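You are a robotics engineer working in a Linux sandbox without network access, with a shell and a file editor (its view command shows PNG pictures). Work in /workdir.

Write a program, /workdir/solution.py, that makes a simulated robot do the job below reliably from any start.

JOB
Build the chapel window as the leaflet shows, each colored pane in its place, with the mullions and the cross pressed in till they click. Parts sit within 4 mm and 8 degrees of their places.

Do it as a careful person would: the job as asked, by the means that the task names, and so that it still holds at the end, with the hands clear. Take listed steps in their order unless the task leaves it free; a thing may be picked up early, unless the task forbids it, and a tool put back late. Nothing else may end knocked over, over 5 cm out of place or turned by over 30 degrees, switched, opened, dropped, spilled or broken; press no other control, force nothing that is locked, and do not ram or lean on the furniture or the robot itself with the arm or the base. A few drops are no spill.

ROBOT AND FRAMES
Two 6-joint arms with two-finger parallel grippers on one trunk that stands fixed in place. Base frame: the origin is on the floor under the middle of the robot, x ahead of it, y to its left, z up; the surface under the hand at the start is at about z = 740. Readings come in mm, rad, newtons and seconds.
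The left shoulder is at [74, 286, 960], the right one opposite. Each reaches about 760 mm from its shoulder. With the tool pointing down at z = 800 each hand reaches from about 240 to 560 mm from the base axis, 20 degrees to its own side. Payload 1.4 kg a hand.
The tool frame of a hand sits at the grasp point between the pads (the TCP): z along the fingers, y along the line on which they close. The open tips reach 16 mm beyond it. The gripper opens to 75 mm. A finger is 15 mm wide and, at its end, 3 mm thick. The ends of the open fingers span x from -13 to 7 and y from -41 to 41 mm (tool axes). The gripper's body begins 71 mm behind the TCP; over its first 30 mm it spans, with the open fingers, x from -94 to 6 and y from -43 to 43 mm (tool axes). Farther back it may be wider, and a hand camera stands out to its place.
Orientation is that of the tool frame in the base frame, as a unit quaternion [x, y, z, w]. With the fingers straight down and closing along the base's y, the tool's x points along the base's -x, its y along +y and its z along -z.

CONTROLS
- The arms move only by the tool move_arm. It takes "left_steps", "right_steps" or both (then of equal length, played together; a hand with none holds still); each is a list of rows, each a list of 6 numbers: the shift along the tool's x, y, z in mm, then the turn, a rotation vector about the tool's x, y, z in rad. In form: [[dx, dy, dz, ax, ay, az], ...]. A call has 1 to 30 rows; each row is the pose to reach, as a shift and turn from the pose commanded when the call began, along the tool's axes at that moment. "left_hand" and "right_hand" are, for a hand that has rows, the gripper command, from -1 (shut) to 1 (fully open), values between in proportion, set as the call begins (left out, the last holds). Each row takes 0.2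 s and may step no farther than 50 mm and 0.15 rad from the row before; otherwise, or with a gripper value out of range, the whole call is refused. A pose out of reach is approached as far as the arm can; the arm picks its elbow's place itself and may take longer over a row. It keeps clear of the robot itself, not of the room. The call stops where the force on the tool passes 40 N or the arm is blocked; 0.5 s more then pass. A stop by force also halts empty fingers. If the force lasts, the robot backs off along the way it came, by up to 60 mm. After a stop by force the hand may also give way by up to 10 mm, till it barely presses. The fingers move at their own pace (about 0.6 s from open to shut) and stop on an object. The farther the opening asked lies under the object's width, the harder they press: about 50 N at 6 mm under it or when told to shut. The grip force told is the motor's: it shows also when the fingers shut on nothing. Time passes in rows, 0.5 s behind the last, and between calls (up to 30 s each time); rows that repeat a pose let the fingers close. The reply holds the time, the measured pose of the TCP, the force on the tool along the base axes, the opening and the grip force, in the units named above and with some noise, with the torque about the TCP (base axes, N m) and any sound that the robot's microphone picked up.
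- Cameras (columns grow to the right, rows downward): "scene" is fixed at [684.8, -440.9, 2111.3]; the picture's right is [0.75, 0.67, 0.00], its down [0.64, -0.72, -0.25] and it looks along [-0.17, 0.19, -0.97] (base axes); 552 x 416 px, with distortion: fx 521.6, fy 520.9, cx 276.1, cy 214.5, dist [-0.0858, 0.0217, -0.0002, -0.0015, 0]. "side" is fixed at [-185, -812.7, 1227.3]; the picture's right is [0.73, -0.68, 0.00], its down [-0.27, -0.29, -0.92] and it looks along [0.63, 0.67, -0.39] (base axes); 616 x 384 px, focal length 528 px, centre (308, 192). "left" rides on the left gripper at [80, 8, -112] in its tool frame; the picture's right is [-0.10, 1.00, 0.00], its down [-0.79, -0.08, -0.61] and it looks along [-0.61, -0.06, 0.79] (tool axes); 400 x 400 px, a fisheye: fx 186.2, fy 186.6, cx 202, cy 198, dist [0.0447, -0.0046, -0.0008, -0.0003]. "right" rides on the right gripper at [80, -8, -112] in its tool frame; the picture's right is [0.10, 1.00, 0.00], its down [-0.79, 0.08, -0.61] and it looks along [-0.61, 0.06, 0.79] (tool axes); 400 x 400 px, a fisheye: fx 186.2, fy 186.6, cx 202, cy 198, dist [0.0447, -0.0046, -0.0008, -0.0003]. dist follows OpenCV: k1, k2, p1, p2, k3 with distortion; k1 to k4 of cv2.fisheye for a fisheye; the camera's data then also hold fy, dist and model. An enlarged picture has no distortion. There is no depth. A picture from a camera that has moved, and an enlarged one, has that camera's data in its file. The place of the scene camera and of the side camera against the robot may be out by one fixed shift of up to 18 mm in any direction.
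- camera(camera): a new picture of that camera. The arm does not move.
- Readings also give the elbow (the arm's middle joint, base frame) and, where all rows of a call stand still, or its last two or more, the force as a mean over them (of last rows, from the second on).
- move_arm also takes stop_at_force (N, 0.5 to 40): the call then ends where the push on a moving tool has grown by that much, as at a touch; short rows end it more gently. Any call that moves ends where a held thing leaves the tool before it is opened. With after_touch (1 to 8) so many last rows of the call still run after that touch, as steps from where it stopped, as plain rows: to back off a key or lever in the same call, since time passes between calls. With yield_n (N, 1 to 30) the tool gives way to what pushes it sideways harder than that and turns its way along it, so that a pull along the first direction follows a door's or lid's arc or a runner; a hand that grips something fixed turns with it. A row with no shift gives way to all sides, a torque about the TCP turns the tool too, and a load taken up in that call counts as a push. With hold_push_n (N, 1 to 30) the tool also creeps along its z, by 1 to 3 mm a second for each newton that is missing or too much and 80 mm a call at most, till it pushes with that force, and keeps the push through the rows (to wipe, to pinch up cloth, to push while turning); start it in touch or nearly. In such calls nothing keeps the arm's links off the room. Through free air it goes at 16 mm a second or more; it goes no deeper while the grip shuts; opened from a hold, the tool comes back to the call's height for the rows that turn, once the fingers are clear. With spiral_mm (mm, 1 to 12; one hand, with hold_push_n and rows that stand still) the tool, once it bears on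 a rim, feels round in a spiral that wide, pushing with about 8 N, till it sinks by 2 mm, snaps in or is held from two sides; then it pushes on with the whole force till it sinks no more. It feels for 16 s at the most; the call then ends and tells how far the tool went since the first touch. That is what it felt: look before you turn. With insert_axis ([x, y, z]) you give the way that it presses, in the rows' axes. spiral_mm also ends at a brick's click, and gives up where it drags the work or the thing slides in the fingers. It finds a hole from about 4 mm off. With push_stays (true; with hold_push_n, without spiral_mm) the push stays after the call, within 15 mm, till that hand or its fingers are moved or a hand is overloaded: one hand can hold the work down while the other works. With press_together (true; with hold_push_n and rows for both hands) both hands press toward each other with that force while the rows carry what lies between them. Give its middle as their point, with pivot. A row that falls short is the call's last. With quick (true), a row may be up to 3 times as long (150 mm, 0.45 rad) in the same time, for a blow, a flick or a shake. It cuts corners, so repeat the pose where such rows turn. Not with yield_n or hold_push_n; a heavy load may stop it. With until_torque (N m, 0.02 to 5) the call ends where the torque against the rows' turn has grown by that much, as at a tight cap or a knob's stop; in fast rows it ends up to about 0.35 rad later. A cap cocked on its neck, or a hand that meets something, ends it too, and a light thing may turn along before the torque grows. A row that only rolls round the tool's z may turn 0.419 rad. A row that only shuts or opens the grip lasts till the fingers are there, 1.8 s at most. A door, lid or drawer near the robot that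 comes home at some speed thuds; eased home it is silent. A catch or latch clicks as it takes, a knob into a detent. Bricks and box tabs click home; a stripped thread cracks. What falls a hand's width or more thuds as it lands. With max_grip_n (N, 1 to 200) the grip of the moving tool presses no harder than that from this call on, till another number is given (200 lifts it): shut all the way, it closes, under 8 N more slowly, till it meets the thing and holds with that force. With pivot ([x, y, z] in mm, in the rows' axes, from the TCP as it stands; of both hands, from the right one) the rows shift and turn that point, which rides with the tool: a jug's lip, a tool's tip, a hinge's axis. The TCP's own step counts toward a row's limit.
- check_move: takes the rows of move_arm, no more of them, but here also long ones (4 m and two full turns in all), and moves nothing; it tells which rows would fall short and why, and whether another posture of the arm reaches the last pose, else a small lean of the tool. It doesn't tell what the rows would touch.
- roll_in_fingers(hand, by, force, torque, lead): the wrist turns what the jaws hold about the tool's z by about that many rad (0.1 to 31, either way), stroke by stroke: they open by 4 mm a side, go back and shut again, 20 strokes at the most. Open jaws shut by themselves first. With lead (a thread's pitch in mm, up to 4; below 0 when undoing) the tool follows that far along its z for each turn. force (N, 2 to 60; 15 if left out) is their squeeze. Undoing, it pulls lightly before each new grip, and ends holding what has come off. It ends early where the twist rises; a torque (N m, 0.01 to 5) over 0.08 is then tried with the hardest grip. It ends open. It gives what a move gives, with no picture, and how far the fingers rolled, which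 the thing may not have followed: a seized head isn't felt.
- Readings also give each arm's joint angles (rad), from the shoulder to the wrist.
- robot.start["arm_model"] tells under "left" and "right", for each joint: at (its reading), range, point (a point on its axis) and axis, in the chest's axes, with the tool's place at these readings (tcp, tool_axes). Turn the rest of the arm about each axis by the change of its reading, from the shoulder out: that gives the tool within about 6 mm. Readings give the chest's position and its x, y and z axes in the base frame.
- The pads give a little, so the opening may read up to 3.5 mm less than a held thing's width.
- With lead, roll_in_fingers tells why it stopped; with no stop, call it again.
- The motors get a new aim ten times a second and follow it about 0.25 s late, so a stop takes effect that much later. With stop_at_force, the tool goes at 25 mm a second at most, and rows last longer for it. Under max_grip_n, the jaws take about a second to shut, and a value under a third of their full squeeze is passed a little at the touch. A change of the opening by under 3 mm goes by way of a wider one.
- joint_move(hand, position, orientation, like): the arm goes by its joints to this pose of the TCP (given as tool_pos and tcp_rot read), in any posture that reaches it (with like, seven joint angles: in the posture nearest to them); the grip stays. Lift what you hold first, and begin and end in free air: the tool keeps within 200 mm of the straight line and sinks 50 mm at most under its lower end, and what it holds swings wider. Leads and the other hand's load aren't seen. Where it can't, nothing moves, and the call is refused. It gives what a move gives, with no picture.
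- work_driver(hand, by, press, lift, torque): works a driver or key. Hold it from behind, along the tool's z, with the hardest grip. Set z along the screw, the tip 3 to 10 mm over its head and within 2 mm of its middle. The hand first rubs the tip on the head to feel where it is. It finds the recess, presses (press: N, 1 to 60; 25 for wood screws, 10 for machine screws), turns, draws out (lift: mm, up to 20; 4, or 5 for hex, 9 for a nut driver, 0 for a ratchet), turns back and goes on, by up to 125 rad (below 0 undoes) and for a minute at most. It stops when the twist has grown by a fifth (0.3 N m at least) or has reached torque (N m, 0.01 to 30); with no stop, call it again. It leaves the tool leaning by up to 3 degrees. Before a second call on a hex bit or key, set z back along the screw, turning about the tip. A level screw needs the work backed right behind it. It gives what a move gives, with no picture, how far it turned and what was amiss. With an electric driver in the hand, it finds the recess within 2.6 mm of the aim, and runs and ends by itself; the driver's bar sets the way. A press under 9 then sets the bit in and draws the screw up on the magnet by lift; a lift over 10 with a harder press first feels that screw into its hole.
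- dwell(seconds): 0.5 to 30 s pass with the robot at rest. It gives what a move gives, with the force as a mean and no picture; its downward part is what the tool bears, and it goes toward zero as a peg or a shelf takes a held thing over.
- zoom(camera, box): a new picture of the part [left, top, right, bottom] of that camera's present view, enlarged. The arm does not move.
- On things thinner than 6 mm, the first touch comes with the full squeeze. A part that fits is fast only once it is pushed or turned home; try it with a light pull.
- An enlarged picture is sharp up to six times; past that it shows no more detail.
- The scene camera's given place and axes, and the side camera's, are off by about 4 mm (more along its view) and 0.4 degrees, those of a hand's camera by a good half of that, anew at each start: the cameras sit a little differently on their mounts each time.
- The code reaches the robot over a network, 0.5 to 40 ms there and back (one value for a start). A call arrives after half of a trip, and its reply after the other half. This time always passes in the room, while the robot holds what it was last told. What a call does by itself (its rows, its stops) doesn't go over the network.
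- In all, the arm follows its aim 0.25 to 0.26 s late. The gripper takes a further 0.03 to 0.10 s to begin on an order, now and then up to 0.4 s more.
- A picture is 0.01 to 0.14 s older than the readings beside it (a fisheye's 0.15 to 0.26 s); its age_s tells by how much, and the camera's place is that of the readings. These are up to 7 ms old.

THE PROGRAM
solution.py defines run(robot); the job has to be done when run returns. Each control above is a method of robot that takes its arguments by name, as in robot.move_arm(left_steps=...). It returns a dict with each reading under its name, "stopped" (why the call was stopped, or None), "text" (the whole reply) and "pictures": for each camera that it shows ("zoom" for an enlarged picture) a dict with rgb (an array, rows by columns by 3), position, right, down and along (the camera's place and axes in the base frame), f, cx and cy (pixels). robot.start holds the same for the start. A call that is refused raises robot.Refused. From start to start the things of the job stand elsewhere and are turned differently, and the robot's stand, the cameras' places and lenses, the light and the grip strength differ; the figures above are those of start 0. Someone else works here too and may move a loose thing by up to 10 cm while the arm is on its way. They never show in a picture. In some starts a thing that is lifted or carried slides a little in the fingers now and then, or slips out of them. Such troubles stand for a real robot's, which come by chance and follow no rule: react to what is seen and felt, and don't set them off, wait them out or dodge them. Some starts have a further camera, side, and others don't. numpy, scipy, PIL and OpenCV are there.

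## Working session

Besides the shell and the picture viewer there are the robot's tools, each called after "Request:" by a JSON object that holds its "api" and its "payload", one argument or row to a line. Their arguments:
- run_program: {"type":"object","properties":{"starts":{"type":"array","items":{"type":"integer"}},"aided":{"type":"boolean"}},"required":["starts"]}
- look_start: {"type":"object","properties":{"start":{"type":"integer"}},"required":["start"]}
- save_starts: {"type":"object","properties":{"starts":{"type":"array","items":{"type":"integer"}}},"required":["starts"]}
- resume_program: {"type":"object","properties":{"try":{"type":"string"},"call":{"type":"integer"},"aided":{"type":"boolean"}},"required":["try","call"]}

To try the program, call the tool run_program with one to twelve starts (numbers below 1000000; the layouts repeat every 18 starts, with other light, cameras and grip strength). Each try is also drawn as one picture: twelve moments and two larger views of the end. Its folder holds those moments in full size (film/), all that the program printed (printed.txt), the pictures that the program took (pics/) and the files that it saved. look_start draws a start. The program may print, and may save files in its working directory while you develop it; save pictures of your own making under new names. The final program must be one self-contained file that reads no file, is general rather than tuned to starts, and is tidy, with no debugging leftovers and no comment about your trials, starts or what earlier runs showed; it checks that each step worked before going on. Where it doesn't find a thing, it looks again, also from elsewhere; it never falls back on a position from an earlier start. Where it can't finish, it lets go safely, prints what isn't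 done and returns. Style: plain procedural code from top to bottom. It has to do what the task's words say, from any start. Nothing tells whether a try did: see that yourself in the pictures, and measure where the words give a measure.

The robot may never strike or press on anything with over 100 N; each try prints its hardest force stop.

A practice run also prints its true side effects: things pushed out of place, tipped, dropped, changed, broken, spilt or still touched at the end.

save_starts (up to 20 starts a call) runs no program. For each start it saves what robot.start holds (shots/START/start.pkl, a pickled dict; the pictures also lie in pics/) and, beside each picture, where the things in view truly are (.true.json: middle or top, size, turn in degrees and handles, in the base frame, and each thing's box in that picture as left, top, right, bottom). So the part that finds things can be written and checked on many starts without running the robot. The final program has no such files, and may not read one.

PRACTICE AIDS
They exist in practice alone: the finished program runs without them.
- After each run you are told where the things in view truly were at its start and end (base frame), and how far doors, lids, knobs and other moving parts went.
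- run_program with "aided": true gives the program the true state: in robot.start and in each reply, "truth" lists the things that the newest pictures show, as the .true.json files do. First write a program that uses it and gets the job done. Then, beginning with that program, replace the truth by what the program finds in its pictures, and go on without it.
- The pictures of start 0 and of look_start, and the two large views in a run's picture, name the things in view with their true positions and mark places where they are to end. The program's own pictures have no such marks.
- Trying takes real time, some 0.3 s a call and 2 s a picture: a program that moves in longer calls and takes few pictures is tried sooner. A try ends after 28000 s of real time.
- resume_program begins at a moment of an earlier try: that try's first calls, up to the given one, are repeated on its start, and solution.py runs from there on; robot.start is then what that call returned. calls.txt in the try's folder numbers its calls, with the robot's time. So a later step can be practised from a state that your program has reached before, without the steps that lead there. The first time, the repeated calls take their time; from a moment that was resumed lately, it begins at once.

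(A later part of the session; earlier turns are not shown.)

View /workdir/v/a.png

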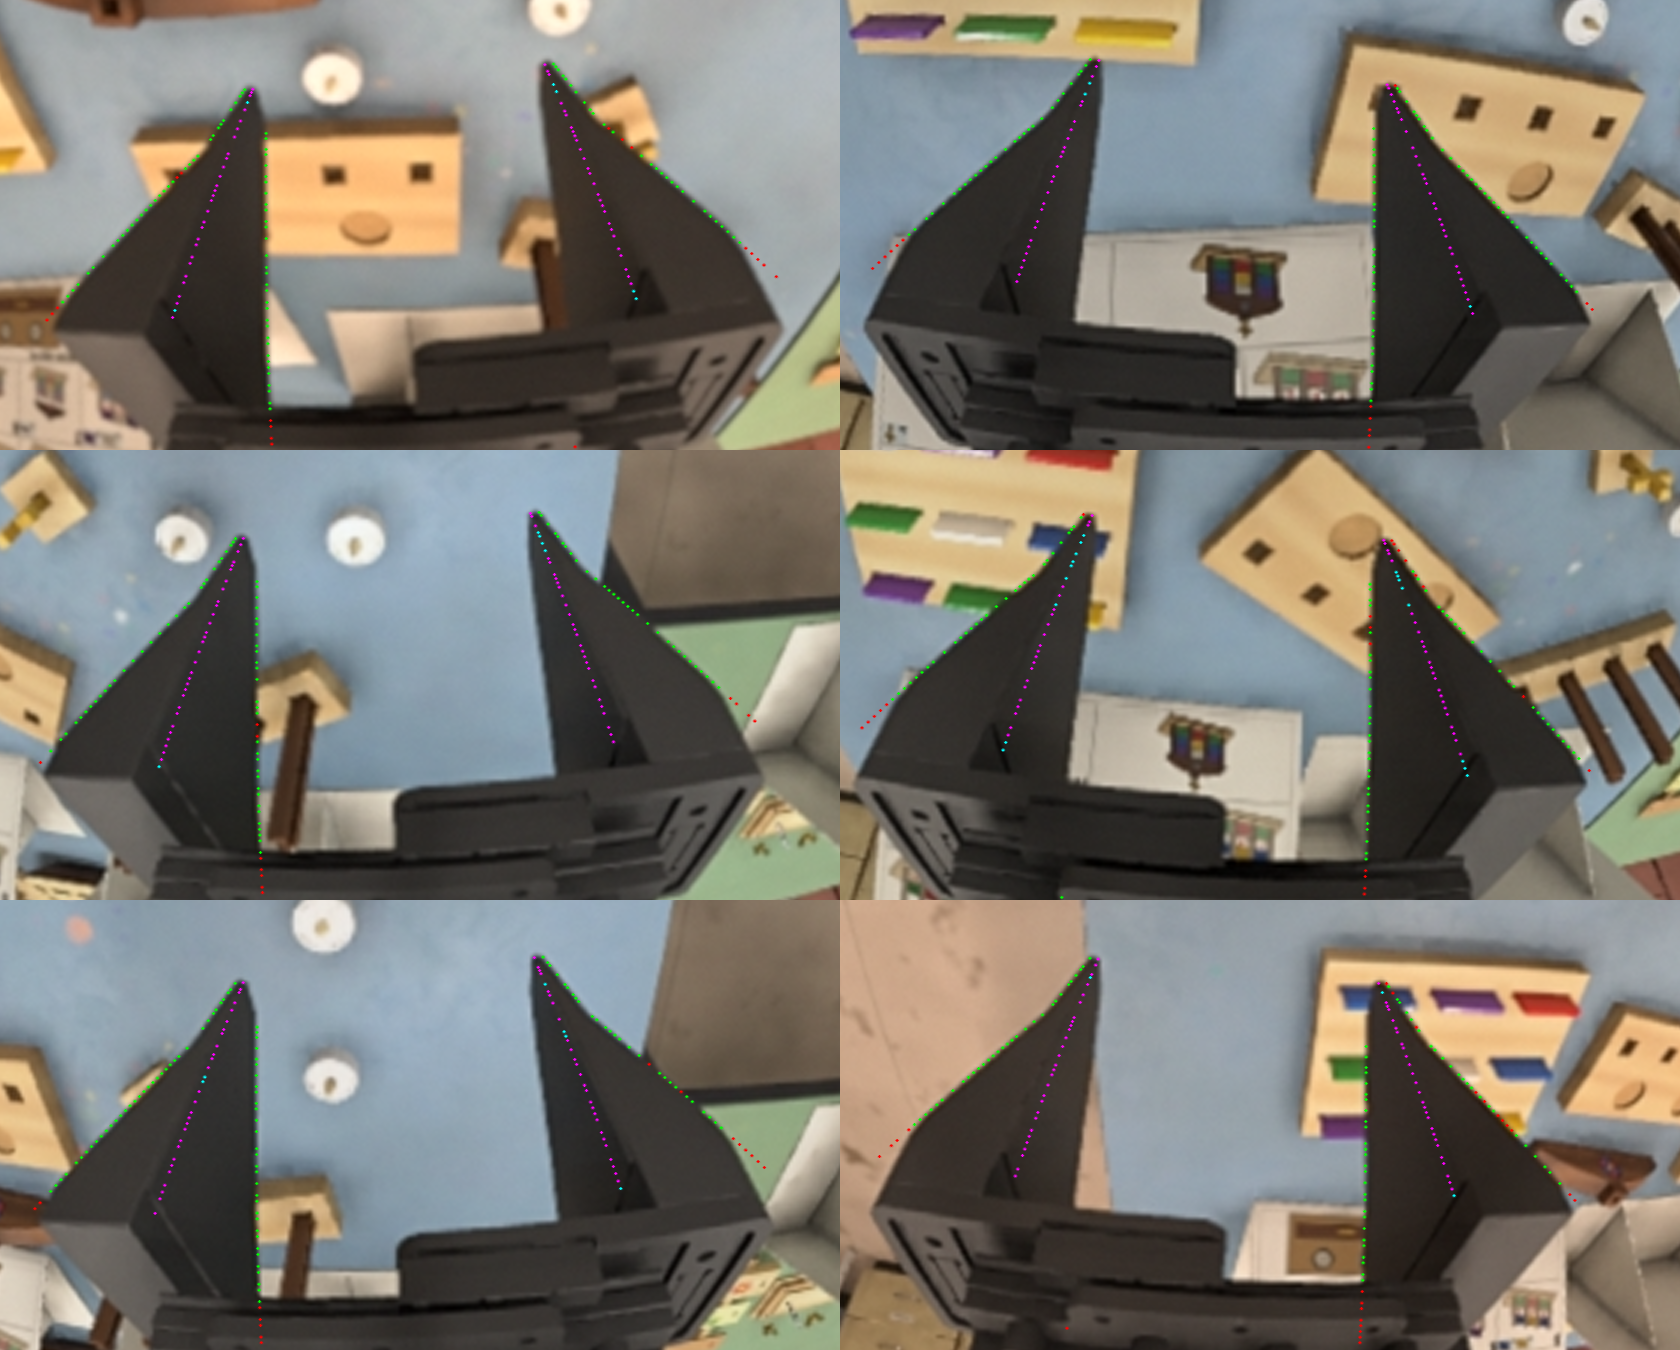

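```bash
cd /workdir; ls; wc -l src/*; cat build.py
```

```text
__pycache__
a1.py
build.py
c0.py
dev.py
k0.py
kin.py
lay.py
mont.py
off.py
pics
plot.py
reach.py
rect.py
runs
shots
solution.py
src
start0
summ.py
t1.py
t10.py
t11.py
t2.py
t3.py
t4.py
t5.py
t6.py
t7.py
t8.py
t9.py
v
  134 src/p1_arm.py
  127 src/p2_shapes.py
  320 src/p3_vision.py
  581 total
import glob,sys
def text(): return ''.join(open(f).read() for f in sorted(glob.glob('/workdir/src/p*.py')))
if __name__=='__main__':
    open('/workdir/lib.py','w').write(text())
    if len(sys.argv)>1:
        open('/workdir/solution.py','w').write(text()+''.join('\n\n'+open(f).read() for f in sys.argv[1:] if f!='final'))
```

```bash
cd /workdir; cat src/p1_arm.py src/p2_shapes.py
```

```text
"""Build the chapel window: tea lights, mullions, three rows of panes, gable, cross.

Every part is found in the pictures by fitting a model of its edges. The camera on the hand then
guides the hand to the part and the part to its place. Lengths are in mm, angles in rad, and
poses are 4 x 4 matrices in the base frame.
"""
import itertools

import cv2
import numpy as np
from scipy.spatial import ConvexHull
from scipy.spatial.transform import Rotation

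X, Y, Z = 0, 1, 2
DEG = np.pi / 180
TABLE = 740.0


# ---------------------------------------------------------------- poses

def shift(x=0.0, y=0.0, z=0.0):
    x, y, z = np.broadcast_arrays(x, y, z)
    pose = np.tile(np.eye(4), x.shape + (1, 1))
    pose[..., :3, 3] = np.stack([x, y, z], -1)
    return pose


def turn(axis, angle):
    i, j = (axis + 1) % 3, (axis + 2) % 3
    pose = np.tile(np.eye(4), np.shape(angle) + (1, 1))
    pose[..., i, i] = pose[..., j, j] = np.cos(angle)
    pose[..., j, i] = np.sin(angle)
    pose[..., i, j] = -np.sin(angle)
    return pose


def inverse(pose):
    return np.linalg.inv(pose)


def apply(pose, points):
    return np.asarray(points, float) @ pose[..., :3, :3].swapaxes(-1, -2) + pose[..., None, :3, 3]


def from_step(step):
    """The pose for a shift and a rotation vector."""
    pose = shift(*step[:3])
    pose[:3, :3] = Rotation.from_rotvec(step[3:]).as_matrix()
    return pose


def step_between(first, second):
    """Shift and rotation vector from one pose to another, along the axes of the first."""
    pose = inverse(first) @ second
    return np.concatenate([pose[..., :3, 3], Rotation.from_matrix(pose[..., :3, :3]).as_rotvec()], -1)


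def length(vectors):
    return np.linalg.norm(vectors, axis=-1)


def unit(vectors):
    return vectors / (length(vectors)[..., None] + 1e-12)


def heading(pose):
    return np.arctan2(pose[1, 0], pose[0, 0])


def on_table(x, y, yaw):
    return shift(x, y, TABLE) @ turn(Z, yaw)


# ---------------------------------------------------------------- the arms' geometry

SIDE = {"left": 1.0, "right": -1.0}
OTHER = {"left": "right", "right": "left"}
LOWEST = np.array([-2.583, -1.536, 0.035, -1.536, 0.035, -2.059])
HIGHEST = np.array([3.019, 2.059, 3.054, 1.536, 3.107, 2.059])
DOWN = turn(Y, np.pi)
WRIST = np.array([-44.0, 0.0, -166.3])


def links(hand, joints):
    """The frames of the six joints and of the tool."""
    s, q = SIDE[hand], np.moveaxis(joints, -1, 0)
    steps = [shift(60, 300 * s, 960) @ turn(Z, -s * q[0]),
             shift(x=20) @ turn(Y, q[1]),
             shift(z=264) @ turn(Y, q[2] - np.pi / 2),
             shift(245, 0, 60) @ turn(Y, q[3] - np.pi / 2),
             shift(z=-74) @ turn(X, s * (q[4] - np.pi / 2)),
             turn(Z, s * q[5]),
             DOWN @ shift(*-WRIST)]
    return list(itertools.accumulate(steps, np.matmul))


def tool_at(hand, joints):
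    return links(hand, joints)[-1]


def jacobian(hand, joints, point):
    """How a point that rides on the tool shifts and turns with each joint."""
    s, frames = SIDE[hand], links(hand, joints)
    axes = np.array([f[:3, k] for f, k in zip(frames, (Z, Y, Y, Y, X, Z))])
    axes *= np.array([-s, 1, 1, 1, s, s])[:, None]
    origins = np.array([f[:3, 3] for f in frames[:6]])
    return np.vstack([np.cross(axes, point - origins).T, axes.T])


def joints_for(hand, pose):
    """The joint angles for a tool pose, NaN where it is out of reach."""
    s = SIDE[hand]
    wrist = apply(pose, [WRIST])[..., 0, :] - [60, 300 * s, 960]
    swing = np.arctan2(wrist[..., 1], wrist[..., 0])
    local = turn(Z, -swing) @ pose
    pitch = np.arctan2(-local[..., 2, 2], local[..., 0, 2])
    out = length(wrist[..., :2]) - 20 - 74 * np.cos(pitch)
    up = wrist[..., 2] + 74 * np.sin(pitch)
    forearm = np.hypot(245, 60)
    cosine = (out ** 2 + up ** 2 - 264 ** 2 - forearm ** 2) / (2 * 264 * forearm)
    bend = np.arccos(np.where(abs(cosine) <= 1, cosine, np.nan))
    shoulder = np.arctan2(out, up) - np.arctan2(forearm * np.sin(bend), 264 + forearm * cosine)
    elbow = bend + np.arctan2(60, 245)
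    rest = turn(Y, np.pi / 2 - pitch) @ local @ DOWN
    return np.stack([-s * swing, shoulder, elbow, pitch - shoulder - elbow + np.pi / 2,
                     np.pi / 2 + s * np.arctan2(-rest[..., 1, 2], rest[..., 2, 2]),
                     s * np.arctan2(-rest[..., 0, 1], rest[..., 0, 0])], -1)


def leeway(joints):
    """The least angle left to a joint's end, a stretched elbow or a folded wrist."""
    room = np.minimum(joints - LOWEST, HIGHEST - joints).min(-1)
    room = np.minimum(room, 0.5 * (joints[..., 2] - 0.5))
    return np.nan_to_num(np.minimum(room, 1.25 - abs(joints[..., 4] - np.pi / 2)), nan=-1.0)


# ---------------------------------------------------------------- shapes

OUTLINE, RIM, LIP = 0, 1, 2


def solid(points, paint, faint=False):
    """A convex solid with its planes and edges. A faint one hides things but is not looked for."""
    points = np.array(points, float)
    planes = ConvexHull(points).equations
    planes = planes[~np.triu(length(planes[:, None] - planes) < 1e-3, 1).any(0)]
    lies_on = abs(points @ planes[:, :3].T + planes[:, 3]) < 0.01
    edges = []
    for a, b in itertools.combinations(range(len(planes)), 2):
        ends = points[lies_on[:, a] & lies_on[:, b]]
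        if len(ends) > 1 and not faint:
            order = np.argsort(ends @ np.cross(planes[a, :3], planes[b, :3]))
            edges.append((ends[order[0]], ends[order[-1]], planes[a, :3], planes[b, :3], OUTLINE, paint))
    return {"points": points, "planes": planes, "edges": edges, "paint": paint}


def rectangle(wide, deep, z, x=0.0, y=0.0):
    return np.array([[x + a * wide / 2, y + b * deep / 2, z] for a, b in ((1, 1), (-1, 1), (-1, -1), (1, -1))])


def circle(radius, z, x=0.0, y=0.0, corners=24):
    angles = np.arange(corners) * 2 * np.pi / corners
    return np.stack([x + radius * np.cos(angles), y + radius * np.sin(angles), 0 * angles + z], -1)


def block(wide, deep, bottom, top, paint, x=0.0, y=0.0, faint=False):
    return solid([*rectangle(wide, deep, bottom, x, y), *rectangle(wide, deep, top, x, y)], paint, faint)


def slab(wide, deep, height, paint, chamfer=1.0):
    """A block with its upper and lower edges broken."""
    rings = [(chamfer, 0), (0, chamfer), (0, height - chamfer), (chamfer, height)]
    return solid([p for inset, z in rings for p in rectangle(wide - 2 * inset, deep - 2 * inset, z)], paint)


def hole(outer, inner, paint):
    """The edges of a hole: its lip on the surface, and its rim below the chamfer."""
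    up, edges = np.array([0, 0, 1.0]), []
    for a, b, c, d in zip(outer, np.roll(outer, -1, 0), inner, np.roll(inner, -1, 0)):
        chamfer, wall = unit(np.cross(b - a, c - a)), unit(np.cross(up, b - a))
        edges += [(a, b, up, chamfer, LIP, paint), (c, d, chamfer, wall, RIM, paint)]
    return edges


def shape(solids, holes=(), spacing=1.5):
    """Solids and holes, with points spread along all of their edges."""
    rows = []
    for a, b, first, second, kind, paint in [e for s in solids for e in s["edges"]] + sum(holes, []):
        count = max(1, int(length(b - a) / spacing))
        for part in (np.arange(count) + 0.5) / count:
            rows.append((a + (b - a) * part, unit(b - a), first, second, kind, paint,
                         min(part, 1 - part) * length(b - a) if length(b - a) > 6 else 3.0))
    keys = ("at", "along", "first", "second", "kind", "paint", "from_end")
    return {"solids": solids, "points": np.vstack([s["points"] for s in solids]),
            "edges": {key: np.array([row[k] for row in rows]) for k, key in enumerate(keys)}}


PLINTH_TOP = 24.0
SOCKETS = [(x, -28.0) for x in (-96, -32, 32, 96)]
RECESSES = [(-50.0, 30.0), (50.0, 30.0)]
RACK_SOCKETS = [(x, 0.0) for x in (-84, -28, 28, 84)]
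PANE_SLOTS = [(x, y) for y in (-70, 0, 70) for x in (-75, 0, 75)]
PANE_ROWS = [("green", "red", "green"), ("blue", "yellow", "blue"), ("purple", "white", "purple")]
PANE_PAINTS = ("green", "red", "blue", "yellow", "purple", "white")
RACK_FLOOR = 6.0
MULLION_LENGTH = 149.0
PANE_HEIGHT = 40.0
GABLE_TOP = 70.0


def socket(wide, deep, z, x, y, paint, chamfer=1.1):
    return hole(rectangle(wide + 2 * chamfer, deep + 2 * chamfer, z, x, y),
                rectangle(wide, deep, z - chamfer, x, y), paint)


def mullion_shape():
    solids = []
    for side in (1, -1):
        rings = [(13.0, 3.1, 7.5, 0.0), (16.0, 3.1, 9.0, 1.5), (16.0, 3.1, 9.0, 143.0), (12.0, 5.0, 7.0, 149.0)]
        solids.append(solid([p for wide, inner, outer, z in rings
                             for p in rectangle(wide, outer - inner, z, y=side * (inner + outer) / 2)], "brown"))
    return shape(solids + [block(6, 12, 1, 145, "brown", faint=True)])


def gable_shape():
    arch = [(110, 0), (110, 20), (88, 36), (60, 50), (30, 59), (0, 62)]
    body = solid([(a * x, b * 15, z) for x, z in arch for a in (1, -1) for b in (1, -1) if x or a > 0], "brown")
    return shape([body, block(28, 28, 50, GABLE_TOP, "brown")], [socket(10, 10, GABLE_TOP, 0, 0, "brown", 1.5)])


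def finger_shape(side):
    """A finger whose pad lies in the plane y = 0."""
    tip = [(6, 0, 16), (-9, 0, 16), (6, 3, 16), (-9, 3, 16), (6, 0, -12), (6, 7, -12), (-30, 0, -12), (-30, 7, -12)]
    base = tip[4:] + [(6, 0, -71), (6, 30, -71), (-94, 0, -71), (-94, 30, -71)]
    return shape([solid(np.array(tip) * [1, side, 1], "black"), solid(np.array(base) * [1, side, 1], "black")])


SHAPES = {
    "plinth": shape([slab(250, 125, PLINTH_TOP, "wood")],
                    [socket(16.7, 18.7, PLINTH_TOP, x, y, "wood") for x, y in SOCKETS]
                    + [hole(circle(21.5, PLINTH_TOP, x, y), circle(20.45, PLINTH_TOP - 1.2, x, y), "wood")
                       for x, y in RECESSES]),
    "mullion rack": shape([block(220, 60, 0, 24, "wood")]),
    "pane rack": shape([block(235, 190, 0, 22, "wood")]),
    "holder": shape([block(54, 54, 0, 20, "wood")]),
    "light": shape([solid([*circle(19, 0), *circle(19, 17)], "white"),
                    block(6, 6, 17, 36, "flame", faint=True)]),
    "mullion": mullion_shape(),
    "gable": gable_shape(),
    "cross": shape([block(9, 9, 0, 64, "gold"), block(34, 8.9, 42, 51, "gold")], spacing=1.0),
    "stand": shape([block(421, 192, 0, 3, "white"),
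                    solid([*rectangle(421, 3, 0, y=-94.5), *rectangle(421, 3, 270, y=54)], "white"),
                    solid([*rectangle(260, 180, 0), *rectangle(260, 2, 225, y=32)], "white", faint=True)], spacing=5),
    "shelf": shape([block(240, 856, 845, 895, "black", x=43, faint=True),
                    block(70, 70, 895, 1700, "black", x=-45, faint=True),
                    block(140, 140, 0, 845, "black", faint=True)]),
    "finger+": finger_shape(1),
    "finger-": finger_shape(-1),
    "palm": shape([block(100, 110, -170, -68, "black", x=-44, faint=True)]),
    **{paint + " pane": shape([block(56, 5, 0, PANE_HEIGHT, paint)]) for paint in PANE_PAINTS},
}
```

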